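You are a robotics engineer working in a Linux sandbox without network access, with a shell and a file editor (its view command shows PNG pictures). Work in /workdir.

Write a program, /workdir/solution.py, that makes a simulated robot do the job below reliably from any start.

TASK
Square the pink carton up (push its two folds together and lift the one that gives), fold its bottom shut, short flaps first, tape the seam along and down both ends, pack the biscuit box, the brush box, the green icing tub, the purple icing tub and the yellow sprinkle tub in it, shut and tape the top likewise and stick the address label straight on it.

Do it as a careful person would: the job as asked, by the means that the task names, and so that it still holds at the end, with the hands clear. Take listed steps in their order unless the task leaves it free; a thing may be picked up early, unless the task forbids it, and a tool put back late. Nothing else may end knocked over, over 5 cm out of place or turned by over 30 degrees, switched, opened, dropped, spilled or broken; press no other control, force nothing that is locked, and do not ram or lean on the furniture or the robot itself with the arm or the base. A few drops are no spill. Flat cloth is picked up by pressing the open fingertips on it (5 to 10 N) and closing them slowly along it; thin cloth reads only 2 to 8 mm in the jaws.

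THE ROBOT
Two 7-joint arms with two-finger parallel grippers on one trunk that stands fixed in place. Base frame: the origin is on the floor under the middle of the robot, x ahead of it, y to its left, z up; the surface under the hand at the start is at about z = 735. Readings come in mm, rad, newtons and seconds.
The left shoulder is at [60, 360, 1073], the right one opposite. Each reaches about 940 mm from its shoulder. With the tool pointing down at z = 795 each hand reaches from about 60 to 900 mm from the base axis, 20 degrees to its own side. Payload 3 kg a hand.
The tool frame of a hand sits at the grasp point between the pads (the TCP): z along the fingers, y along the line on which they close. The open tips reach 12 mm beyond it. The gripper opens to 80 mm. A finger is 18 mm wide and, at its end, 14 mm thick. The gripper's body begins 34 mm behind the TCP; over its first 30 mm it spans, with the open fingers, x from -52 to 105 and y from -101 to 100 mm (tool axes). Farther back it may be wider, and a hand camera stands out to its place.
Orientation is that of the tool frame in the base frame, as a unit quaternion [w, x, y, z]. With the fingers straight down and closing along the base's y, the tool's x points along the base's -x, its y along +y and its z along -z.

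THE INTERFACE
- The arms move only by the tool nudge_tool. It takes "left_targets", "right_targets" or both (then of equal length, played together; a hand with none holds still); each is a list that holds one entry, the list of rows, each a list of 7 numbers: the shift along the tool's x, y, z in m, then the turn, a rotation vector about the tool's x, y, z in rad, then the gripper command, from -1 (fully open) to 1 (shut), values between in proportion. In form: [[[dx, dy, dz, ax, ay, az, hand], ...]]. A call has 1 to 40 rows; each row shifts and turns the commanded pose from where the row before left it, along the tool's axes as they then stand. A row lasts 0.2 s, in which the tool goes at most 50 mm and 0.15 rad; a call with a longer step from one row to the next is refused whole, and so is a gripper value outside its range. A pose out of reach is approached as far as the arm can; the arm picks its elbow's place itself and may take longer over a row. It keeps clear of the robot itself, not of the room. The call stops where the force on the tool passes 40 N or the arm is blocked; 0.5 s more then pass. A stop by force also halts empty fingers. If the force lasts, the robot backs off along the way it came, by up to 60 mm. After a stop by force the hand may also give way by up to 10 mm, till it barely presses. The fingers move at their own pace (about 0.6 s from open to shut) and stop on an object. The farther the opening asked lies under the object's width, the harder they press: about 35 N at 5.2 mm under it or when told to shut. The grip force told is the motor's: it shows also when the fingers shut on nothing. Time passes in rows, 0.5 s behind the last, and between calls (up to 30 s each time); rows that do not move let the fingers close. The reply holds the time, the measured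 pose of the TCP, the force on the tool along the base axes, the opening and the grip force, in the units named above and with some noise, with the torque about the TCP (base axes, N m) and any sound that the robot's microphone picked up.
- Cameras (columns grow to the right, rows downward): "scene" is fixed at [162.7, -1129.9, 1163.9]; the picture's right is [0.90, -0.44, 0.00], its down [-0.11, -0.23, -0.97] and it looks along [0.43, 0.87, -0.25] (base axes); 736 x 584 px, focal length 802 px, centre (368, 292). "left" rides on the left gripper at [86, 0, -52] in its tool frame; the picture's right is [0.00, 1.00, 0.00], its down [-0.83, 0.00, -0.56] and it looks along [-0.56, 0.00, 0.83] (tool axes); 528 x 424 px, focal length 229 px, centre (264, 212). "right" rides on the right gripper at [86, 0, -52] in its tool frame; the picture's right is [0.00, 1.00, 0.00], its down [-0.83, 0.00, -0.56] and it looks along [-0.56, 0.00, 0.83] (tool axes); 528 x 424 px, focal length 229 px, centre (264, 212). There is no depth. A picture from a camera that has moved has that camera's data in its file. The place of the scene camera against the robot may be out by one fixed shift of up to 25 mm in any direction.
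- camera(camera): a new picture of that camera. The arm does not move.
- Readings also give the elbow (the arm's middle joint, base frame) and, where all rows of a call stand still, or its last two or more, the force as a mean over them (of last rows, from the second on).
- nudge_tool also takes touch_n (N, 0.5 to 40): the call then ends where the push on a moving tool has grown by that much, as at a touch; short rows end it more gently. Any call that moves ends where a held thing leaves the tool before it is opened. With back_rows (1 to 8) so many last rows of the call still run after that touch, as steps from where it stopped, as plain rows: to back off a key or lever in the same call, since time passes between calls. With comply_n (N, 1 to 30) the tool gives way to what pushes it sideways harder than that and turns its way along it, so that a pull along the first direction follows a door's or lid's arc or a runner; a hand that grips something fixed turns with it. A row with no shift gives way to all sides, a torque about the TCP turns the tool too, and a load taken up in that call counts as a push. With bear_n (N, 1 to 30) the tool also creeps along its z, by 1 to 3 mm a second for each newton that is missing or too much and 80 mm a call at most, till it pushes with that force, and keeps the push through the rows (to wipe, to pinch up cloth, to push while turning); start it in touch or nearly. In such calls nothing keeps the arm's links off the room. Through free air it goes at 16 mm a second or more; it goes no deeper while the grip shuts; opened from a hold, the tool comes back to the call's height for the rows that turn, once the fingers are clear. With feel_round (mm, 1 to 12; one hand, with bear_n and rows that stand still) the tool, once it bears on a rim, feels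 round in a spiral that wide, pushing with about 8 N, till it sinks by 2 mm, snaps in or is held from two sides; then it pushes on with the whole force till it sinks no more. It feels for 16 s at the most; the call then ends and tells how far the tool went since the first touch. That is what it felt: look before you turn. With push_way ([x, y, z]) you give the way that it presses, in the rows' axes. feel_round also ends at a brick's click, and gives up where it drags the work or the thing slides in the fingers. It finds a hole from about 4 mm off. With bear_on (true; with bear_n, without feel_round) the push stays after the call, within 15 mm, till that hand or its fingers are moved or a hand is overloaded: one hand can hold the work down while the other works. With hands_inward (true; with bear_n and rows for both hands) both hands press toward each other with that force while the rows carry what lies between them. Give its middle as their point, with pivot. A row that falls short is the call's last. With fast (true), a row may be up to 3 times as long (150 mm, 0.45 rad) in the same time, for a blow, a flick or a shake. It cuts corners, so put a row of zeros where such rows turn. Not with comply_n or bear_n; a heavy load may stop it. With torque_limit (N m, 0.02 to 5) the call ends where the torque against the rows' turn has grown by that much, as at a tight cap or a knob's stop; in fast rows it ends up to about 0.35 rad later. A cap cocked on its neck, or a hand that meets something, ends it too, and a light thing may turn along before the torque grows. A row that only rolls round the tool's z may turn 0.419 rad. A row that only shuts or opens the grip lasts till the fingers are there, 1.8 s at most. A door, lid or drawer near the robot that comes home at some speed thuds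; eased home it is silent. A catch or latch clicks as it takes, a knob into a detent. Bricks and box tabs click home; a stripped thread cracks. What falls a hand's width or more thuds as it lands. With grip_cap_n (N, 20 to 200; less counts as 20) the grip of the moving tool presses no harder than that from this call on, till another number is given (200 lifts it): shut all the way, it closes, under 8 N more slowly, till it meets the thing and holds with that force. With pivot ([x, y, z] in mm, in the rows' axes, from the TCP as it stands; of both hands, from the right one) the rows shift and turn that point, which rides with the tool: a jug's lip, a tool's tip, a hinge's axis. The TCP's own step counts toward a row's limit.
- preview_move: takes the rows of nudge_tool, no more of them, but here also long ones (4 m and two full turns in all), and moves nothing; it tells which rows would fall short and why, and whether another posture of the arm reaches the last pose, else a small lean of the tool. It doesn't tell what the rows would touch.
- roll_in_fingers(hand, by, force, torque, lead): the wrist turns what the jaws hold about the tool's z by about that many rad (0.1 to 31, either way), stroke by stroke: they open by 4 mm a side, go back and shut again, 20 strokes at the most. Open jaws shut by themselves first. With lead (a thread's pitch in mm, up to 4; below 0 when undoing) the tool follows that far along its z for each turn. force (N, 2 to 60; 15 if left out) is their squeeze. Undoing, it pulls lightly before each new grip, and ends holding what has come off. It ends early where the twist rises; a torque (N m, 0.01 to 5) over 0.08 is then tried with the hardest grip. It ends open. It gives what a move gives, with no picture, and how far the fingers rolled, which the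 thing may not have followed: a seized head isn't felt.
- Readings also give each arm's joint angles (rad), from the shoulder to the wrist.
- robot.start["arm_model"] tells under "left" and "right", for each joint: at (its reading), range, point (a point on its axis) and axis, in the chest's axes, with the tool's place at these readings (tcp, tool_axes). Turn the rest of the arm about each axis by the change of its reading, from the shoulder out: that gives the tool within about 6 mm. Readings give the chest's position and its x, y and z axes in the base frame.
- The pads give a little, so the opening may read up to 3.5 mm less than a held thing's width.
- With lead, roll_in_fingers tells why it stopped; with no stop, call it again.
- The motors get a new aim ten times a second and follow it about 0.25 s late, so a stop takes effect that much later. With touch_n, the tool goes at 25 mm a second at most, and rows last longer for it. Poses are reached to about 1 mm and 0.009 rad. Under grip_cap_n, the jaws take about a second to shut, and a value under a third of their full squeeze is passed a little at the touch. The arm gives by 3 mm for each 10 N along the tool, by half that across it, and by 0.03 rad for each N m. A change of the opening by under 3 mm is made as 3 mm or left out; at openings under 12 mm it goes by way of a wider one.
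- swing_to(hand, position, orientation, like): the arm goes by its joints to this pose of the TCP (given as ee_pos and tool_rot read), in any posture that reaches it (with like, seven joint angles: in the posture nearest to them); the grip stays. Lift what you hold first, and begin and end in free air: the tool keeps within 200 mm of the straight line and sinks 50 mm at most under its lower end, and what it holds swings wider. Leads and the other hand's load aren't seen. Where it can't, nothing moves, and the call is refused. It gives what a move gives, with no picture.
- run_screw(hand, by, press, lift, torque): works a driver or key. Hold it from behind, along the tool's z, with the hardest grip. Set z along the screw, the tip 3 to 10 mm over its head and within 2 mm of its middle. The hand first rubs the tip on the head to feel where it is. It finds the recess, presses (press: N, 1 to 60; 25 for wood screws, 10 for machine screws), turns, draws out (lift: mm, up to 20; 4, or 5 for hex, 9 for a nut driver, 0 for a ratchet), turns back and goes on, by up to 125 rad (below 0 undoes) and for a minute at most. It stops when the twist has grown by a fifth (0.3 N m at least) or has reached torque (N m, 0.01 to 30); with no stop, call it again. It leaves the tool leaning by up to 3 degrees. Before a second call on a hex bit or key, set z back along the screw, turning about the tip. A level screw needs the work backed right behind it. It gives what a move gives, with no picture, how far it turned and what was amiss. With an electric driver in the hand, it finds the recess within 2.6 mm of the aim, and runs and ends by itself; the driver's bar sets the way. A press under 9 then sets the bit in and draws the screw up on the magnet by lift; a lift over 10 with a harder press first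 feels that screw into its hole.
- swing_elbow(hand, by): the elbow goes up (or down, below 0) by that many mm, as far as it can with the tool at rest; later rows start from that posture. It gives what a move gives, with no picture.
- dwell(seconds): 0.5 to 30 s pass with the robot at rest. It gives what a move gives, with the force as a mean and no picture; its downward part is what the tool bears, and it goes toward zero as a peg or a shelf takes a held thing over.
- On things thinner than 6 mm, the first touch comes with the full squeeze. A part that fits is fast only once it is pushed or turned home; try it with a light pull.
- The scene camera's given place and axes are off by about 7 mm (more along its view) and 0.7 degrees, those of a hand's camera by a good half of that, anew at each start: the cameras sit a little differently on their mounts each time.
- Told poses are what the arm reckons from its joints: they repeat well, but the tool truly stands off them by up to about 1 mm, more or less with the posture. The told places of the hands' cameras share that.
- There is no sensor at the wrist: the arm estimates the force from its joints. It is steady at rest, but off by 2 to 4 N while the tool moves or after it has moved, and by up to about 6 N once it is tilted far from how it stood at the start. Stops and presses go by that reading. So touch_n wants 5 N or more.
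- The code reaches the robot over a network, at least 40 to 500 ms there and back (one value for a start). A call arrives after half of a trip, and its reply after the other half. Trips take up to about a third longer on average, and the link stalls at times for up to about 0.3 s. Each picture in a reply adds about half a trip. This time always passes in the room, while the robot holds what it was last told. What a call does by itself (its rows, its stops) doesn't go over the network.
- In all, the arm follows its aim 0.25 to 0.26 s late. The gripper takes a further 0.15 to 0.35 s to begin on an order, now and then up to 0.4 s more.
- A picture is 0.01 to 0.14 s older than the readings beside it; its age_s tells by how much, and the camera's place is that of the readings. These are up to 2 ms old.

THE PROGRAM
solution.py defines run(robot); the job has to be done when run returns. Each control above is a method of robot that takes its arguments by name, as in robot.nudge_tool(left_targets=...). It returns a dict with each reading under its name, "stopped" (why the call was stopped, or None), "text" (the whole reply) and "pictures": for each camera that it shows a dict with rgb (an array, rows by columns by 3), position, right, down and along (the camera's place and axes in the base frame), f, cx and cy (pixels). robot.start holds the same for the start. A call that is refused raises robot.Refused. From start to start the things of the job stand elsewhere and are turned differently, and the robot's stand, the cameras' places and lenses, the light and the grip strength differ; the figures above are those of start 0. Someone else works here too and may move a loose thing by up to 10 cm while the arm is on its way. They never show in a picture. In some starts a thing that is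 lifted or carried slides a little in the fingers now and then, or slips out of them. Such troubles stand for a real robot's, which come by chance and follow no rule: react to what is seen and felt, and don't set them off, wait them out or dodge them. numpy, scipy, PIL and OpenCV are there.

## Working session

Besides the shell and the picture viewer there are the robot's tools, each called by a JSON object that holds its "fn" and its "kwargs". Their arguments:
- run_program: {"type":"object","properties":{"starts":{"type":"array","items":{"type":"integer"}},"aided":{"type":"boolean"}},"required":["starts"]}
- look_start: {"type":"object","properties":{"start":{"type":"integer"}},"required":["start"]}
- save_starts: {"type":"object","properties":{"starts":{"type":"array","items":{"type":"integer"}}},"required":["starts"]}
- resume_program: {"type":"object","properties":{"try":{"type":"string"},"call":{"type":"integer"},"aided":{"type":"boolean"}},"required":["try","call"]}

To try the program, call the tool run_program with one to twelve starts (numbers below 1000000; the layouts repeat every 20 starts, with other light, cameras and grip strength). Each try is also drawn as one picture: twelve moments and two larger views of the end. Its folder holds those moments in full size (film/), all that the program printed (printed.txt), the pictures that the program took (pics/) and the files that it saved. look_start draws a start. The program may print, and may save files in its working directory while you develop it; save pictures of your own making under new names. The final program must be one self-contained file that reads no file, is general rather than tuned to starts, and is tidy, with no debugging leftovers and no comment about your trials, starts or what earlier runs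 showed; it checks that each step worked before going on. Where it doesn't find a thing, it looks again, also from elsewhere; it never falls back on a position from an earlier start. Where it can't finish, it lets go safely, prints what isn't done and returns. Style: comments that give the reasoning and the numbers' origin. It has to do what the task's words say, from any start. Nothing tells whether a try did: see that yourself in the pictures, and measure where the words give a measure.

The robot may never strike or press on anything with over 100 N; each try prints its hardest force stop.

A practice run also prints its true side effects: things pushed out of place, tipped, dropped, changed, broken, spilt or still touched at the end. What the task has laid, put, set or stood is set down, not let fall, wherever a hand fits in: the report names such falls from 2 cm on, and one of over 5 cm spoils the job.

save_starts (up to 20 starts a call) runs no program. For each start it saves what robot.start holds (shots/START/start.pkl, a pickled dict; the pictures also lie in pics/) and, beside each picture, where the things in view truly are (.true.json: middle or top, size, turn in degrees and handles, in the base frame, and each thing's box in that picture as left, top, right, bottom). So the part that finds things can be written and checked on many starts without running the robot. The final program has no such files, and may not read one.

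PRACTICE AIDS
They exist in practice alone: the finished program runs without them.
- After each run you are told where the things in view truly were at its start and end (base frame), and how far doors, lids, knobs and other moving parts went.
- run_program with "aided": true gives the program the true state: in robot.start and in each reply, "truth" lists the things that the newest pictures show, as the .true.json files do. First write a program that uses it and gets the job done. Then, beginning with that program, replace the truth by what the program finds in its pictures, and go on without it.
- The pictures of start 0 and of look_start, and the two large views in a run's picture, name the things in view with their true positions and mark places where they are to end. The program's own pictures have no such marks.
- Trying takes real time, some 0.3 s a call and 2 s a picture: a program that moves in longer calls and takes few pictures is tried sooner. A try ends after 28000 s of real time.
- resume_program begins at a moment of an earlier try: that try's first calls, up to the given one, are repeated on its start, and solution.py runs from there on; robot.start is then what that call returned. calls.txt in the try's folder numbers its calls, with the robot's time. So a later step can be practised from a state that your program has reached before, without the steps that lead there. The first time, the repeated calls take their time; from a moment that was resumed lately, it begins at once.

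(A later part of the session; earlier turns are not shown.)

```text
Not done: packing the yellow sprinkle tub, packing the biscuit box, packing the brush box, folding the top shut, taping the top, sticking the label on. [#400 t=694]

start 133: the program ran to its end; ended at 1158 s after 543 calls; force stops 0; side effects: parcel gun is still touched; picture: runs/078_start133/film.png
truly, at the start (base frame, mm): pink carton middle [526.0, -19.0, 737.0], turned -106.0 degrees; biscuit box middle [769.0, 68.0, 752.0], turned 90.0 degrees; pink carton inside top [483.0, -7.0, 813.0], turned -106.0 degrees; brush box middle [716.0, -93.0, 745.0], turned -103.0 degrees; green icing tub middle [666.0, -256.0, 753.0], turned -68.0 degrees; purple icing tub middle [544.0, 392.0, 753.0], turned -146.0 degrees; yellow sprinkle tub middle [416.0, 156.0, 753.0], turned 120.0 degrees; address label middle [711.0, 234.0, 810.0], turned -64.0 degrees; label feeder middle [734.0, 245.0, 772.0], turned -64.0 degrees; pink carton back top flap middle [570.0, -187.0, 746.0], turned to 0.0 degrees (shut 90.0, open 0.0); pink carton right top flap middle [558.0, -215.0, 739.0], turned to -0.0 degrees (shut 90.0, open 0.0); pink carton back wall middle [485.0, -163.0, 746.0], turned to 178.0 degrees (shut 90.0, open 0.0); pink carton right wall middle [477.0, -192.0, 739.0], turned to 2.0 degrees (shut 90.0, open 0.0); red tape gun middle [524.0, -388.0, 764.0], turned 7.0 degrees; pink carton back bottom flap middle [399.0, -139.0, 746.0], turned to 0.0 degrees (shut 90.0, open 0.0); pink carton right bottom flap middle [395.0, -169.0, 739.0], turned to -0.0 degrees (shut 90.0, open 0.0)
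truly, at the end (base frame, mm): pink carton middle [554.0, -69.0, 787.0], turned -91.0 degrees; address label middle [711.0, 234.0, 810.0], turned -64.0 degrees; red tape gun middle [473.0, -308.0, 1332.0], turned -58.0 degrees
truly, parts that move: pink carton back top flap turns from 90 (shut) to 0 (open) degrees: 0 at the start, -124.7 to 90.5 on the way, 90.5 at the end; pink carton right top flap turns from 90 (shut) to 0 (open) degrees: -0 at the start, -123.1 to 155.2 on the way, 93.7 at the end; pink carton back wall turns from 90 (shut) to 0 (open) degrees: 178 at the start, 45 to 178 on the way, 91.1 at the end; pink carton right wall turns from 90 (shut) to 0 (open) degrees: 2 at the start, 2 to 135 on the way, 88.9 at the end; pink carton back bottom flap turns from 90 (shut) to 0 (open) degrees: 0 at the start, -100.6 to 90.4 on the way, 90 at the end; pink carton right bottom flap turns from 90 (shut) to 0 (open) degrees: -0 at the start, -0 to 152.9 on the way, 89.7 at the end; pink carton front top flap turns from 90 (shut) to 0 (open) degrees: 0 at the start, -121.4 to 90.4 on the way, 90.4 at the end; pink carton left bottom flap turns from 90 (shut) to 0 (open) degrees: 0 at the start, 0 to 153.4 on the way, 89.7 at the end
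While taping the top: stopped in row 8 (left hand): the arm was blocked; the commanded pose is now the measured one. [#494 t=1131]
While taping the top: the arms find no way to their places. [#496 t=1137]
While taping the top: the arms find no way to their places. [#496 t=1137]
While taping the top: the arms find no way to their places. [#496 t=1137]
While taping the top: the arms find no way to their places. [#496 t=1137]
While taping the top: the arms find no way to their places. [#496 t=1137]
Not done: taping the top, sticking the label on. [#496 t=1137]
While clearing the hands: the arms find no way to their places. [#496 t=1137]

start 134: the program ran to its end; ended at 1205 s after 705 calls; force stops 0; side effects: parcel gun is still touched; picture: runs/078_start134/film.png
truly, at the start (base frame, mm): pink carton middle [415.0, 15.0, 737.0], turned -90.0 degrees; biscuit box middle [661.0, 51.0, 752.0], turned 150.0 degrees; pink carton inside top [370.0, 15.0, 813.0], turned -90.0 degrees; brush box middle [590.0, -120.0, 745.0], turned -90.0 degrees; green icing tub middle [623.0, -237.0, 753.0], turned -70.0 degrees; purple icing tub middle [318.0, 321.0, 753.0], turned -89.0 degrees; yellow sprinkle tub middle [319.0, 161.0, 753.0], turned 170.0 degrees; address label middle [530.0, 245.0, 810.0], turned -90.0 degrees; carton leaflet middle [769.0, -245.0, 868.0], turned -90.0 degrees; label feeder middle [556.0, 245.0, 772.0], turned -90.0 degrees; pink carton right top flap middle [500.0, -165.0, 739.0], turned to -0.0 degrees (shut 90.0, open 0.0); red tape gun middle [454.0, -386.0, 764.0], turned 10.0 degrees; pink carton back top flap middle [504.0, -135.0, 746.0], turned to 0.0 degrees (shut 90.0, open 0.0); pink carton left top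 flap middle [500.0, 45.0, 743.0], turned to 0.0 degrees (shut 90.0, open 0.0); pink carton left wall middle [415.0, 45.0, 743.0], turned to 2.0 degrees (shut 90.0, open 0.0); pink carton right wall middle [415.0, -165.0, 739.0], turned to 2.0 degrees (shut 90.0, open 0.0)
truly, at the end (base frame, mm): pink carton middle [519.0, -47.0, 787.0], turned -92.0 degrees; address label middle [530.0, 245.0, 810.0], turned -90.0 degrees; red tape gun middle [429.0, -282.0, 1333.0], turned -34.0 degrees
truly, parts that move: pink carton right top flap turns from 90 (shut) to 0 (open) degrees: -0 at the start, -125.2 to 156 on the way, 94 at the end; pink carton back top flap turns from 90 (shut) to 0 (open) degrees: 0 at the start, -127.1 to 90.5 on the way, 90.3 at the end; pink carton left top flap turns from 90 (shut) to 0 (open) degrees: 0 at the start, -123.5 to 154.7 on the way, 93.2 at the end; pink carton left wall turns from 90 (shut) to 0 (open) degrees: 2 at the start, 2 to 135 on the way, 88.5 at the end; pink carton right wall turns from 90 (shut) to 0 (open) degrees: 2 at the start, 2 to 135 on the way, 88.5 at the end; pink carton back wall turns from 90 (shut) to 0 (open) degrees: 178 at the start, 45 to 178 on the way, 91.5 at the end; pink carton front top flap turns from 90 (shut) to 0 (open) degrees: 0 at the start, -119.7 to 90.5 on the way, 90.4 at the end; pink carton right bottom flap turns from 90 (shut) to 0 (open) degrees: -0 at the start, -0 to 149.7 on the way, 89.7 at the end
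While squaring the carton up: the carton does not stay square. [#35 t=64]
While squaring the carton up: the carton does not stay square. [#71 t=127]
While taping the bottom: a pose was out of reach. [#163 t=317]
While packing the green icing tub: the green icing tub has been moved. [#329 t=638]
While taping the top: the tape gun has been moved. [#560 t=1014]
While taping the top: the arms find no way to their places. [#650 t=1197]
While taping the top: the arms find no way to their places. [#650 t=1197]
While taping the top: the arms find no way to their places. [#650 t=1197]
While taping the top: the arms find no way to their places. [#650 t=1197]
While taping the top: the arms find no way to their places. [#650 t=1197]
Not done: taping the top, sticking the label on. [#650 t=1197]
While clearing the hands: the arms find no way to their places. [#650 t=1197]

start 135: the program ran to its end; ended at 1432 s after 711 calls; force stops 0; side effects: none; picture: runs/078_start135/film.png
truly, at the start (base frame, mm): pink carton middle [465.0, 27.0, 737.0], turned -71.0 degrees; biscuit box middle [791.0, 138.0, 752.0], turned -87.0 degrees; pink carton inside top [423.0, 12.0, 813.0], turned -71.0 degrees; brush box middle [687.0, -148.0, 745.0], turned -91.0 degrees; green icing tub middle [700.0, 17.0, 753.0], turned -162.0 degrees; purple icing tub middle [416.0, 316.0, 753.0], turned 66.0 degrees; yellow sprinkle tub middle [632.0, 316.0, 753.0], turned 151.0 degrees; address label middle [619.0, 202.0, 810.0], turned -93.0 degrees; pink carton back top flap middle [598.0, -86.0, 746.0], turned to 0.0 degrees (shut 90.0, open 0.0); pink carton right top flap middle [605.0, -115.0, 739.0], turned to -0.0 degrees (shut 90.0, open 0.0); pink carton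 back wall middle [515.0, -115.0, 746.0], turned to 178.0 degrees (shut 90.0, open 0.0); pink carton right wall middle [525.0, -143.0, 739.0], turned to 2.0 degrees (shut 90.0, open 0.0); label feeder middle [645.0, 201.0, 772.0], turned -93.0 degrees; pink carton back bottom flap middle [431.0, -144.0, 746.0], turned to 0.0 degrees (shut 90.0, open 0.0); pink carton right bottom flap middle [444.0, -171.0, 739.0], turned to -0.0 degrees (shut 90.0, open 0.0); pink carton front top flap middle [549.0, 56.0, 737.0], turned to 0.0 degrees (shut 90.0, open 0.0)
truly, at the end (base frame, mm): pink carton middle [550.0, -95.0, 787.0], turned -90.0 degrees; biscuit box middle [472.0, -98.0, 795.0], turned 1.0 degrees; brush box middle [474.0, -100.0, 822.0], turned -179.0 degrees; address label middle [619.0, 202.0, 810.0], turned -93.0 degrees; pink carton right top flap middle [472.0, -165.0, 839.0], turned to 82.6 degrees (shut 90.0, open 0.0); pink carton front top flap middle [544.0, -95.0, 876.0], turned to 7.7 degrees (shut 90.0, open 0.0); pink carton back top flap middle [391.0, -98.0, 876.0], turned to -7.6 degrees (shut 90.0, open 0.0); pink carton right wall middle [472.0, -203.0, 787.0], turned to 88.8 degrees (shut 90.0, open 0.0); red tape gun middle [550.0, -382.0, 764.0], turned 3.0 degrees; pink carton back wall middle [396.0, -98.0, 787.0], turned to 91.2 degrees (shut 90.0, open 0.0); label feeder middle [645.0, 201.0, 772.0], turned -93.0 degrees; pink carton left top flap middle [473.0, -26.0, 824.0], turned to 105.0 degrees (shut 90.0, open 0.0); pink carton right bottom flap middle [472.0, -165.0, 740.0], turned to 89.7 degrees (shut 90.0, open 0.0)
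truly, parts that move: pink carton back top flap turns from 90 (shut) to 0 (open) degrees: 0 at the start, -126.5 to 15.4 on the way, -7.6 at the end; pink carton right top flap turns from 90 (shut) to 0 (open) degrees: -0 at the start, -125.6 to 136.6 on the way, 82.6 at the end; pink carton back wall turns from 90 (shut) to 0 (open) degrees: 178 at the start, 45 to 178 on the way, 91.2 at the end; pink carton right wall turns from 90 (shut) to 0 (open) degrees: 2 at the start, 2 to 135 on the way, 88.8 at the end; pink carton back bottom flap turns from 90 (shut) to 0 (open) degrees: 0 at the start, -100.1 to 90.5 on the way, 90 at the end; pink carton right bottom flap turns from 90 (shut) to 0 (open) degrees: -0 at the start, -0 to 155.1 on the way, 89.7 at the end; pink carton front top flap turns from 90 (shut) to 0 (open) degrees: 0 at the start, -127.4 to 33.8 on the way, 7.7 at the end; pink carton left top flap turns from 90 (shut) to 0 (open) degrees: 0 at the start, -123.4 to 172 on the way, 105 at the end
While opening its top out: the carton has been moved. [#224 t=466]
While folding the top shut: a long flap jams on a short one. [#432 t=845]
While folding the top shut: a long flap jams on a short one. [#495 t=976]
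While folding the top shut: a long flap jams on a short one. [#542 t=1075]
While folding the top shut: a long flap jams on a short one. [#603 t=1206]
While folding the top shut: a long flap jams on a short one. [#652 t=1310]
While folding the top shut: a long flap jams on a short one. [#703 t=1420]
Not done: folding the top shut, taping the top, sticking the label on. [#704 t=1422]

start 136: the program ran to its end; ended at 125 s after 80 calls; force stops 0; side effects: none; picture: runs/078_start136/film.png
truly, at the start (base frame, mm): pink carton middle [503.0, 76.0, 737.0], turned -100.0 degrees; biscuit box middle [702.0, 145.0, 752.0], turned 80.0 degrees; pink carton inside top [459.0, 84.0, 813.0], turned -100.0 degrees; brush box middle [689.0, -49.0, 745.0], turned -99.0 degrees; green icing tub middle [655.0, -196.0, 753.0], turned -29.0 degrees; purple icing tub middle [492.0, 252.0, 753.0], turned 63.0 degrees; yellow sprinkle tub middle [506.0, 416.0, 753.0], turned -74.0 degrees; address label middle [665.0, 294.0, 810.0], turned -102.0 degrees; pink carton back wall middle [477.0, -72.0, 746.0], turned to 178.0 degrees (shut 90.0, open 0.0); pink carton right wall middle [472.0, -101.0, 739.0], turned to 2.0 degrees (shut 90.0, open 0.0); pink carton back top flap middle [565.0, -87.0, 746.0], turned to 0.0 degrees (shut 90.0, open 0.0); pink carton back bottom flap middle [390.0, -56.0, 746.0], turned to 0.0 degrees (shut 90.0, open 0.0); pink carton right top flap middle [556.0, -116.0, 739.0], turned to -0.0 degrees (shut 90.0, open 0.0); pink carton right bottom flap middle [388.0, -87.0, 739.0], turned to -0.0 degrees (shut 90.0, open 0.0); pink carton left wall middle [508.0, 106.0, 743.0], turned to 2.0 degrees (shut 90.0, open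 0.0); pink carton front top flap middle [591.0, 61.0, 737.0], turned to 0.0 degrees (shut 90.0, open 0.0)
truly, at the end (base frame, mm): biscuit box middle [702.0, 145.0, 752.0], turned 80.0 degrees; pink carton inside top [459.0, 84.0, 813.0], turned -100.0 degrees; brush box middle [689.0, -49.0, 745.0], turned -99.0 degrees; green icing tub middle [655.0, -196.0, 753.0], turned -29.0 degrees; purple icing tub middle [492.0, 252.0, 753.0], turned 63.0 degrees; yellow sprinkle tub middle [506.0, 416.0, 753.0], turned -74.0 degrees; address label middle [665.0, 294.0, 810.0], turned -102.0 degrees; red tape gun middle [482.0, -339.0, 764.0], turned 10.0 degrees; label feeder middle [690.0, 289.0, 772.0], turned -102.0 degrees; pink carton left bottom flap middle [425.0, 120.0, 743.0], turned to 0.0 degrees (shut 90.0, open 0.0); pink carton left wall middle [508.0, 106.0, 743.0], turned to 2.0 degrees (shut 90.0, open 0.0); pink carton right wall middle [472.0, -101.0, 739.0], turned to 2.0 degrees (shut 90.0, open 0.0); pink carton right top flap middle [556.0, -116.0, 739.0], turned to -0.0 degrees (shut 90.0, open 0.0)
truly, parts that move: pink carton back wall turns from 90 (shut) to 0 (open) degrees: 178 at the start, 178 to 178 on the way, 178 at the end; pink carton right wall turns from 90 (shut) to 0 (open) degrees: 2 at the start, 2 to 2 on the way, 2 at the end; pink carton back top flap turns from 90 (shut) to 0 (open) degrees: 0 at the start, 0 to 0 on the way, 0 at the end; pink carton back bottom flap turns from 90 (shut) to 0 (open) degrees: 0 at the start, 0 to 0 on the way, 0 at the end; pink carton right top flap turns from 90 (shut) to 0 (open) degrees: -0 at the start, -0 to -0 on the way, -0 at the end; pink carton right bottom flap turns from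 90 (shut) to 0 (open) degrees: -0 at the start, -0 to -0 on the way, -0 at the end; pink carton left wall turns from 90 (shut) to 0 (open) degrees: 2 at the start, 2 to 2 on the way, 2 at the end; pink carton front top flap turns from 90 (shut) to 0 (open) degrees: 0 at the start, 0 to 0 on the way, 0 at the end
While finding the things: the pictures of the carton do not agree. [#13 t=17]
While finding the things: the pictures of the carton do not agree. [#26 t=37]
While finding the things: the pictures of the carton do not agree. [#39 t=58]
While finding the things: the pictures of the carton do not agree. [#52 t=78]
While finding the things: the pictures of the carton do not agree. [#65 t=98]
While finding the things: the pictures of the carton do not agree. [#78 t=119]
Not done: finding the things, squaring the carton up, standing it bottom up, folding the bottom shut, taping the bottom, turning the carton over, opening its top out, packing the green icing tub, packing the purple icing tub, packing the yellow sprinkle tub, packing the biscuit box, packing the brush box, folding the top shut, taping the top, sticking the label on. [#78 t=119]

start 137: the program ran to its end; ended at 1412 s after 737 calls; force stops 0; side effects: none; picture: runs/078_start137/film.png
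truly, at the start (base frame, mm): biscuit box middle [807.0, 80.0, 752.0], turned -101.0 degrees; pink carton inside top [599.0, 49.0, 813.0], turned -99.0 degrees; brush box middle [803.0, -70.0, 745.0], turned -102.0 degrees; green icing tub middle [792.0, -231.0, 753.0], turned -81.0 degrees; purple icing tub middle [619.0, 228.0, 753.0], turned 41.0 degrees; yellow sprinkle tub middle [535.0, 241.0, 753.0], turned 32.0 degrees; address label middle [748.0, 240.0, 810.0], turned -72.0 degrees; pink carton right wall middle [617.0, -136.0, 739.0], turned to 2.0 degrees (shut 90.0, open 0.0); pink carton back wall middle [621.0, -106.0, 746.0], turned to 178.0 degrees (shut 90.0, open 0.0); pink carton right top flap middle [701.0, -149.0, 739.0], turned to -0.0 degrees (shut 90.0, open 0.0); pink carton back top flap middle [709.0, -119.0, 746.0], turned to 0.0 degrees (shut 90.0, open 0.0); pink carton right bottom flap middle [533.0, -123.0, 739.0], turned to -0.0 degrees (shut 90.0, open 0.0); pink carton back bottom flap middle [533.0, -93.0, 746.0], turned to 0.0 degrees (shut 90.0, open 0.0); red tape gun middle [677.0, -358.0, 764.0], turned 8.0 degrees; pink carton front top flap middle [731.0, 29.0, 737.0], turned to 0.0 degrees (shut 90.0, open 0.0); pink carton left bottom flap middle [564.0, 85.0, 743.0], turned to 0.0 degrees (shut 90.0, open 0.0)
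truly, at the end (base frame, mm): pink carton middle [658.0, -56.0, 787.0], turned -94.0 degrees; address label middle [616.0, -48.0, 840.0], turned 177.0 degrees; pink carton right top flap middle [576.0, -121.0, 831.0], turned to 94.7 degrees (shut 90.0, open 0.0); pink carton right wall middle [574.0, -159.0, 787.0], turned to 89.0 degrees (shut 90.0, open 0.0); pink carton back top flap middle [542.0, -51.0, 838.0], turned to 90.1 degrees (shut 90.0, open 0.0); pink carton front top flap middle [620.0, -53.0, 838.0], turned to 90.4 degrees (shut 90.0, open 0.0); pink carton left top flap middle [586.0, 16.0, 832.0], turned to 93.1 degrees (shut 90.0, open 0.0); pink carton back wall middle [504.0, -49.0, 787.0], turned to 91.0 degrees (shut 90.0, open 0.0); pink carton left wall middle [588.0, 55.0, 787.0], turned to 89.0 degrees (shut 90.0, open 0.0); red tape gun middle [688.0, -365.0, 764.0], turned 8.0 degrees
truly, parts that move: pink carton right wall turns from 90 (shut) to 0 (open) degrees: 2 at the start, 2 to 135 on the way, 89 at the end; pink carton back wall turns from 90 (shut) to 0 (open) degrees: 178 at the start, 45 to 178 on the way, 91 at the end; pink carton right top flap turns from 90 (shut) to 0 (open) degrees: -0 at the start, -123.7 to 157.2 on the way, 94.7 at the end; pink carton back top flap turns from 90 (shut) to 0 (open) degrees: 0 at the start, -125.1 to 90.5 on the way, 90.1 at the end; pink carton right bottom flap turns from 90 (shut) to 0 (open) degrees: -0 at the start, -0 to 152.7 on the way, 89.7 at the end; pink carton back bottom flap turns from 90 (shut) to 0 (open) degrees: 0 at the start, -100.1 to 90.4 on the way, 90 at the end; pink carton front top flap turns from 90 (shut) to 0 (open) degrees: 0 at the start, -128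 to 90.5 on the way, 90.4 at the end; pink carton left bottom flap turns from 90 (shut) to 0 (open) degrees: 0 at the start, 0 to 151.4 on the way, 89.7 at the end
While finding the things: not found: biscuit box. [#21 t=35]
While taping the bottom: the tape does not run along the seam and down both ends. [#236 t=474]
While packing the green icing tub: the green icing tub is not seen. [#389 t=779]
label at [ 8.7 32.3  0.3] [#736 t=1411]
The carton is packed, taped and labelled. [#736 t=1411]

start 138: the program ran to its end; ended at 1141 s after 608 calls; force stops 0; side effects: none; picture: runs/078_start138/film.png
truly, at the start (base frame, mm): pink carton middle [507.0, -26.0, 737.0], turned -92.0 degrees; biscuit box middle [736.0, 146.0, 752.0], turned 76.0 degrees; pink carton inside top [462.0, -25.0, 813.0], turned -92.0 degrees; brush box middle [713.0, -104.0, 745.0], turned -96.0 degrees; green icing tub middle [726.0, -247.0, 753.0], turned -1.0 degrees; purple icing tub middle [403.0, 214.0, 753.0], turned -36.0 degrees; yellow sprinkle tub middle [437.0, 345.0, 753.0], turned -63.0 degrees; address label middle [551.0, 240.0, 810.0], turned -113.0 degrees; label feeder middle [575.0, 230.0, 772.0], turned -113.0 degrees; pink carton back wall middle [501.0, -176.0, 746.0], turned to 178.0 degrees (shut 90.0, open 0.0); pink carton back top flap middle [590.0, -180.0, 746.0], turned to 0.0 degrees (shut 90.0, open 0.0); pink carton right wall middle [500.0, -207.0, 739.0], turned to 2.0 degrees (shut 90.0, open 0.0); pink carton right top flap middle [585.0, -210.0, 739.0], turned to -0.0 degrees (shut 90.0, open 0.0); pink carton back bottom flap middle [412.0, -173.0, 746.0], turned to 0.0 degrees (shut 90.0, open 0.0); pink carton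 right bottom flap middle [415.0, -203.0, 739.0], turned to -0.0 degrees (shut 90.0, open 0.0); red tape gun middle [560.0, -368.0, 764.0], turned 6.0 degrees
truly, at the end (base frame, mm): pink carton middle [535.0, -78.0, 787.0], turned -90.0 degrees; address label middle [492.0, -73.0, 840.0], turned -180.0 degrees; pink carton right top flap middle [458.0, -149.0, 831.0], turned to 95.0 degrees (shut 90.0, open 0.0); pink carton right wall middle [459.0, -187.0, 787.0], turned to 88.4 degrees (shut 90.0, open 0.0); pink carton front top flap middle [497.0, -78.0, 838.0], turned to 90.5 degrees (shut 90.0, open 0.0); pink carton back top flap middle [420.0, -82.0, 838.0], turned to 90.1 degrees (shut 90.0, open 0.0); label feeder middle [575.0, 230.0, 772.0], turned -113.0 degrees; red tape gun middle [565.0, -372.0, 764.0], turned 6.0 degrees; pink carton left top flap middle [459.0, -11.0, 831.0], turned to 94.6 degrees (shut 90.0, open 0.0); pink carton back wall middle [382.0, -82.0, 787.0], turned to 91.6 degrees (shut 90.0, open 0.0); pink carton left wall middle [458.0, 27.0, 787.0], turned to 88.4 degrees (shut 90.0, open 0.0)
truly, parts that move: pink carton back wall turns from 90 (shut) to 0 (open) degrees: 178 at the start, 45 to 178 on the way, 91.6 at the end; pink carton back top flap turns from 90 (shut) to 0 (open) degrees: 0 at the start, -126 to 90.5 on the way, 90.1 at the end; pink carton right wall turns from 90 (shut) to 0 (open) degrees: 2 at the start, 2 to 135 on the way, 88.4 at the end; pink carton right top flap turns from 90 (shut) to 0 (open) degrees: -0 at the start, -124.5 to 157.7 on the way, 95 at the end; pink carton back bottom flap turns from 90 (shut) to 0 (open) degrees: 0 at the start, -100.3 to 90.4 on the way, 90 at the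 end; pink carton right bottom flap turns from 90 (shut) to 0 (open) degrees: -0 at the start, -0 to 152.5 on the way, 89.7 at the end; pink carton front top flap turns from 90 (shut) to 0 (open) degrees: 0 at the start, -122.6 to 90.5 on the way, 90.5 at the end; pink carton left wall turns from 90 (shut) to 0 (open) degrees: 2 at the start, 2 to 135 on the way, 88.4 at the end
While taping the top: the tape gun has slipped out of the hand. [#428 t=840]
label at [ 4.  31.9  0.5] [#589 t=1140]
The carton is packed, taped and labelled. [#589 t=1140]

start 139: the program ran to its end; ended at 1108 s after 591 calls; force stops 0; side effects: none; picture: runs/078_start139/film.png
truly, at the start (base frame, mm): pink carton middle [490.0, 55.0, 737.0], turned -81.0 degrees; biscuit box middle [749.0, 93.0, 752.0], turned 101.0 degrees; pink carton inside top [446.0, 48.0, 813.0], turned -81.0 degrees; brush box middle [660.0, 215.0, 745.0], turned 176.0 degrees; green icing tub middle [748.0, -41.0, 753.0], turned 87.0 degrees; purple icing tub middle [399.0, 284.0, 753.0], turned -175.0 degrees; yellow sprinkle tub middle [519.0, 215.0, 753.0], turned -54.0 degrees; address label middle [601.0, 339.0, 810.0], turned -76.0 degrees; label feeder middle [626.0, 346.0, 772.0], turned -76.0 degrees; pink carton left wall middle [486.0, 85.0, 743.0], turned to 2.0 degrees (shut 90.0, open 0.0); pink carton left bottom flap middle [402.0, 71.0, 743.0], turned to 0.0 degrees (shut 90.0, open 0.0)
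truly, at the end (base frame, mm): pink carton middle [519.0, -34.0, 787.0], turned -93.0 degrees; address label middle [479.0, -31.0, 840.0], turned 177.0 degrees; pink carton right top flap middle [438.0, -100.0, 833.0], turned to 92.5 degrees (shut 90.0, open 0.0); pink carton right wall middle [436.0, -139.0, 787.0], turned to 88.6 degrees (shut 90.0, open 0.0); red tape gun middle [566.0, -265.0, 764.0], turned 15.0 degrees; label feeder middle [626.0, 345.0, 772.0], turned -76.0 degrees; pink carton front top flap middle [481.0, -32.0, 838.0], turned to 90.4 degrees (shut 90.0, open 0.0); pink carton left top flap middle [447.0, 37.0, 830.0], turned to 95.9 degrees (shut 90.0, open 0.0); pink carton back top flap middle [403.0, -31.0, 838.0], turned to 90.0 degrees (shut 90.0, open 0.0); pink carton left wall middle [448.0, 75.0, 787.0], turned to 88.6 degrees (shut 90.0, open 0.0)
truly, parts that move: pink carton left wall turns from 90 (shut) to 0 (open) degrees: 2 at the start, 2 to 135 on the way, 88.6 at the end; pink carton left bottom flap turns from 90 (shut) to 0 (open) degrees: 0 at the start, 0 to 153.1 on the way, 89.7 at the end; pink carton right bottom flap turns from 90 (shut) to 0 (open) degrees: -0 at the start, -0 to 150.4 on the way, 89.7 at the end; pink carton right wall turns from 90 (shut) to 0 (open) degrees: 2 at the start, 2 to 135 on the way, 88.6 at the end; pink carton back bottom flap turns from 90 (shut) to 0 (open) degrees: 0 at the start, -99.8 to 90.4 on the way, 90 at the end; pink carton back wall turns from 90 (shut) to 0 (open) degrees: 178 at the start, 45 to 178 on the way, 91.4 at the end; pink carton left top flap turns from 90 (shut) to 0 (open) degrees: 0 at the start, -123.9 to 159.4 on the way, 95.9 at the end; pink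 carton front top flap turns from 90 (shut) to 0 (open) degrees: 0 at the start, -122.2 to 90.5 on the way, 90.4 at the end
label at [ 1.4 34.9  0.7] [#579 t=1107]
The carton is packed, taped and labelled. [#579 t=1107]

start 141: the program ran to its end; ended at 1151 s after 620 calls; force stops 0; side effects: none; picture: runs/078_start141/film.png
truly, at the start (base frame, mm): pink carton middle [438.0, 55.0, 737.0], turned -83.0 degrees; biscuit box middle [682.0, 77.0, 752.0], turned 6.0 degrees; pink carton inside top [394.0, 49.0, 813.0], turned -83.0 degrees; brush box middle [627.0, 212.0, 745.0], turned 7.0 degrees; green icing tub middle [692.0, -3.0, 753.0], turned 65.0 degrees; purple icing tub middle [405.0, 297.0, 753.0], turned -7.0 degrees; yellow sprinkle tub middle [390.0, 446.0, 753.0], turned 109.0 degrees; address label middle [575.0, 345.0, 810.0], turned -108.0 degrees; pink carton back top flap middle [545.0, -82.0, 746.0], turned to 0.0 degrees (shut 90.0, open 0.0); pink carton front top flap middle [526.0, 66.0, 737.0], turned to 0.0 degrees (shut 90.0, open 0.0); pink carton left top flap middle [518.0, 96.0, 743.0], turned to 0.0 degrees (shut 90.0, open 0.0); pink carton back wall middle [457.0, -94.0, 746.0], turned to 178.0 degrees (shut 90.0, open 0.0); pink carton left wall middle [434.0, 85.0, 743.0], turned to 2.0 degrees (shut 90.0, open 0.0); pink carton right wall middle [461.0, -124.0, 739.0], turned to 2.0 degrees (shut 90.0, open 0.0); pink carton back bottom flap middle [369.0, -105.0, 746.0], turned to 0.0 degrees (shut 90.0, open 0.0); red tape gun middle [519.0, -265.0, 764.0], turned 13.0 degrees
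truly, at the end (base frame, mm): pink carton middle [525.0, -43.0, 787.0], turned -91.0 degrees; address label middle [485.0, -40.0, 840.0], turned 179.0 degrees; pink carton right top flap middle [446.0, -112.0, 831.0], turned to 94.8 degrees (shut 90.0, open 0.0); pink carton right wall middle [446.0, -150.0, 787.0], turned to 88.7 degrees (shut 90.0, open 0.0); red tape gun middle [529.0, -265.0, 764.0], turned 13.0 degrees; label feeder middle [600.0, 337.0, 772.0], turned -108.0 degrees; pink carton front top flap middle [487.0, -43.0, 838.0], turned to 90.4 degrees (shut 90.0, open 0.0); pink carton back top flap middle [410.0, -44.0, 838.0], turned to 90.2 degrees (shut 90.0, open 0.0); pink carton left top flap middle [451.0, 25.0, 833.0], turned to 92.5 degrees (shut 90.0, open 0.0); pink carton left wall middle [451.0, 63.0, 787.0], turned to 88.7 degrees (shut 90.0, open 0.0); pink carton back wall middle [372.0, -43.0, 787.0], turned to 91.3 degrees (shut 90.0, open 0.0)
truly, parts that move: pink carton back top flap turns from 90 (shut) to 0 (open) degrees: 0 at the start, -123.4 to 90.5 on the way, 90.2 at the end; pink carton front top flap turns from 90 (shut) to 0 (open) degrees: 0 at the start, -123.6 to 90.4 on the way, 90.4 at the end; pink carton left top flap turns from 90 (shut) to 0 (open) degrees: 0 at the start, -123.7 to 153.6 on the way, 92.5 at the end; pink carton back wall turns from 90 (shut) to 0 (open) degrees: 178 at the start, 45 to 178 on the way, 91.3 at the end; pink carton left wall turns from 90 (shut) to 0 (open) degrees: 2 at the start, 2 to 135 on the way, 88.7 at the end; pink carton right wall turns from 90 (shut) to 0 (open) degrees: 2 at the start, 2 to 135 on the way, 88.7 at the end; pink carton back bottom flap turns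 from 90 (shut) to 0 (open) degrees: 0 at the start, -101 to 90.4 on the way, 90.1 at the end; pink carton right bottom flap turns from 90 (shut) to 0 (open) degrees: -0 at the start, -0 to 153.9 on the way, 89.7 at the end
While packing the purple icing tub: the purple icing tub has been moved. [#276 t=552]
label at [ 5.2 36.1  0.7] [#608 t=1150]
The carton is packed, taped and labelled. [#608 t=1150]

start 146: the program ran to its end; ended at 812 s after 430 calls; force stops 0; side effects: none; picture: runs/078_start146/film.png
truly, at the start (base frame, mm): pink carton middle [400.0, 35.0, 737.0], turned -95.0 degrees; biscuit box middle [680.0, 30.0, 752.0], turned -112.0 degrees; pink carton inside top [356.0, 39.0, 813.0], turned -95.0 degrees; brush box middle [573.0, -107.0, 745.0], turned 69.0 degrees; green icing tub middle [527.0, -233.0, 753.0], turned -3.0 degrees; purple icing tub middle [413.0, 226.0, 753.0], turned -148.0 degrees; yellow sprinkle tub middle [327.0, 216.0, 753.0], turned -175.0 degrees; address label middle [560.0, 237.0, 810.0], turned -67.0 degrees; carton leaflet middle [808.0, -269.0, 868.0], turned -80.0 degrees; label feeder middle [584.0, 248.0, 772.0], turned -67.0 degrees; pink carton back top flap middle [475.0, -122.0, 746.0], turned to 0.0 degrees (shut 90.0, open 0.0); pink carton right top flap middle [468.0, -152.0, 739.0], turned to -0.0 degrees (shut 90.0, open 0.0); red tape gun middle [474.0, -389.0, 764.0], turned 11.0 degrees; pink carton left wall middle [403.0, 65.0, 743.0], turned to 2.0 degrees (shut 90.0, open 0.0); pink carton left top flap middle [487.0, 57.0, 743.0], turned to 0.0 degrees (shut 90.0, open 0.0); pink carton left bottom flap middle [318.0, 73.0, 743.0], turned to 0.0 degrees (shut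 90.0, open 0.0)
truly, at the end (base frame, mm): pink carton middle [406.0, -71.0, 787.0], turned -90.0 degrees; biscuit box middle [680.0, 30.0, 752.0], turned -112.0 degrees; pink carton inside top [329.0, -71.0, 743.0], turned -90.0 degrees; brush box middle [595.0, -107.0, 745.0], turned 83.0 degrees; green icing tub middle [366.0, -100.0, 760.0], turned 178.0 degrees; purple icing tub middle [500.0, 230.0, 753.0], turned -156.0 degrees; yellow sprinkle tub middle [327.0, 216.0, 753.0], turned -175.0 degrees; address label middle [560.0, 237.0, 810.0], turned -67.0 degrees; pink carton right top flap middle [331.0, -216.0, 847.0], turned to -70.8 degrees (shut 90.0, open 0.0); pink carton front top flap middle [442.0, -71.0, 851.0], turned to -69.8 degrees (shut 90.0, open 0.0); label feeder middle [584.0, 248.0, 772.0], turned -67.0 degrees; red tape gun middle [477.0, -393.0, 764.0], turned 11.0 degrees; pink carton right wall middle [329.0, -180.0, 787.0], turned to 87.9 degrees (shut 90.0, open 0.0); pink carton left top flap middle [328.0, 70.0, 846.0], turned to -72.3 degrees (shut 90.0, open 0.0)
truly, parts that move: pink carton back top flap turns from 90 (shut) to 0 (open) degrees: 0 at the start, -124.3 to 1.5 on the way, -71.4 at the end; pink carton right top flap turns from 90 (shut) to 0 (open) degrees: -0 at the start, -123 to -0 on the way, -70.8 at the end; pink carton left wall turns from 90 (shut) to 0 (open) degrees: 2 at the start, 2 to 135 on the way, 87.9 at the end; pink carton left top flap turns from 90 (shut) to 0 (open) degrees: 0 at the start, -125.9 to 0 on the way, -72.3 at the end; pink carton left bottom flap turns from 90 (shut) to 0 (open) degrees: 0 at the start, 0 to 153 on the way, 89.9 at the end; pink carton back wall turns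 from 90 (shut) to 0 (open) degrees: 178 at the start, 45 to 178 on the way, 92.1 at the end; pink carton right wall turns from 90 (shut) to 0 (open) degrees: 2 at the start, 2 to 135 on the way, 87.9 at the end; pink carton front top flap turns from 90 (shut) to 0 (open) degrees: 0 at the start, -121.7 to 1.9 on the way, -69.8 at the end
While opening its top out: the carton has been moved. [#232 t=497]
While packing the purple icing tub: the purple icing tub has been moved. [#334 t=675]
While packing the purple icing tub: the purple icing tub is not seen. [#360 t=715]
While packing the purple icing tub: the purple icing tub is not seen. [#373 t=737]
While packing the purple icing tub: the purple icing tub is not seen. [#386 t=759]
While packing the purple icing tub: the purple icing tub is not seen. [#399 t=782]
While packing the purple icing tub: the purple icing tub is not seen. [#412 t=805]
Not done: packing the purple icing tub, packing the yellow sprinkle tub, packing the biscuit box, packing the brush box, folding the top shut, taping the top, sticking the label on. [#412 t=805]
```

```bash
cd /workdir; f(){ grep -v "heard: rip" runs/078_start$1/log.txt | grep -B$3 -A$4 -m1 "^PRINT While $2" | cut -c1-${5:-150}; echo ----; }; f 132 packing 6 0; f 133 taping 10 12; f 136 finding 5 0 330;  f 146 "packing the purple icing tub: the purple icing tub is not" 8 0
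```

```text
   #314 find yellow sprinkle tub [844.  28.   1.] 0.66/25 0.66/25 err [-1.3 -0.6 -0. ] 
#315 555s close_in<fetch L[844  29 817] F[-1  1 -3] w66.2
   #316 find yellow sprinkle tub [844.  28.   1.] 0.72/33 0.72/33 err [-1.4 -0.7 -0. ] 
#317 556s fetch<pack L[844  29 817] F[-1  0 -2] w66.2
#318 557s fetch<pack L[842  29 803] F[0 2 0] w66.2
   >> left hand out of reach, approached as far as the arm can: row 4 (row 4: the arm is stretched; short by 6.0 mm and 0.0 rad)
PRINT While packing the yellow sprinkle tub: a pose was out of reach.
----
   >> stopped in row 8 (left hand): the arm was blocked; the commanded pose is now the measured one
#490 1120s lift<withdraw L[476  28 882] F[-1  2  0] w55.9
   >> the left forearm leant on something, up to 21 N
   >> stopped in row 2 (left hand): the arm was blocked; the commanded pose is now the measured one
#491 1121s lift<withdraw R[ 478  -61 1067] F[-1 -2 -6] w22.0
#492 1123s lift<withdraw L[476  28 941] F[-1  2  0] w55.9
   ready score 0.1
#493 1127s ready<rest L[ 580  420 1200] F[-1 -1  2] w55.9
#494 1131s lay<seal R[ 473 -292 1153] F[-1 -2 -5] w22.0
   >> heard: snap
PRINT While taping the top: stopped in row 8 (left hand): the arm was blocked; the commanded pose is now the measured one.
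   >> swing_to refused: it found no way there; nothing moved
   >> swing_to refused: it found no way there; nothing moved
#495 1134s ready<put_gun_back R[ 473 -291 1263] F[-1 -3 -4] w22.0
   >> swing_to refused: it found no way there; nothing moved
   >> swing_to refused: it found no way there; nothing moved
#496 1137s ready<put_gun_back R[ 474 -291 1373] F[-3 -2 -6] w22.0
   >> swing_to refused: it found no way there; nothing moved
   >> swing_to refused: it found no way there; nothing moved
   >> swing_to refused: it found no way there; nothing moved
   route right 0 0
   route right 0 0
   route right 0 0
----
#6 7s ready<survey L[ 469  184 1040] F[-1  2  0] w79.9
#7 9s ready<survey R[ 469 -195 1040] F[ 0 -1 -2] w79.9
#10 14s ready<survey L[ 579  185 1010] F[-1  1  0] w79.9
#11 17s ready<survey R[ 579 -195 1010] F[0 0 0] w79.9
   mounts {'scene': array([0., 0., 0., 0., 0., 0.]), 'left': array([0., 0., 0., 0., 0., 0.]), 'right': array([0., 0., 0., 0., 0., 0.])} 0.55/687
PRINT While finding the things: the pictures of the carton do not agree.
----
#352 703s shove<make_way L[270 -74 947] F[ 1  2 -2] w79.6
   #355 carton [330. -75.  90.   2. -73. -71. -69. -72.] 0.88/295 err [ 0.1 -1.1 -0.1 -0.1] true [-72. -71. -70. -71.] 
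#356 707s ready<fetch L[270 -74 948] F[ 0  2 -2] w65.8
   route left 2 6
#357 710s ready<fetch L[ 480  300 1140] F[-1  0 -2] w65.8
#358 714s ready<fetch L[ 506  231 1012] F[ 0  1 -1] w65.8
#359 715s close_in<fetch L[ 506  231 1012] F[0 1 0] w65.8
   #360 find purple icing tub None 0.34/13 0.21/8
PRINT While packing the purple icing tub: the purple icing tub is not seen.
----
```

```bash
cd /workdir && ls && wc -l src/*.py && ls runs | tail -15
```

```text
__pycache__
dev
pics
runs
shots
solution.py
src
start0
v
   100 src/a_base.py
   391 src/b_arm.py
    79 src/c_things.py
   283 src/c_vision.py
   204 src/d_eyes.py
   109 src/e_stand.py
   145 src/f_flaps.py
   148 src/g_carry.py
   258 src/h_tape.py
   165 src/i_pack.py
   118 src/j_label.py
    49 src/k_main.py
   105 src/z_dev.py
  2154 total
077_start127
077_start128
077_start129
078_start130
078_start131
078_start132
078_start133
078_start134
078_start135
078_start136
078_start137
078_start138
078_start139
078_start141
078_start146
```

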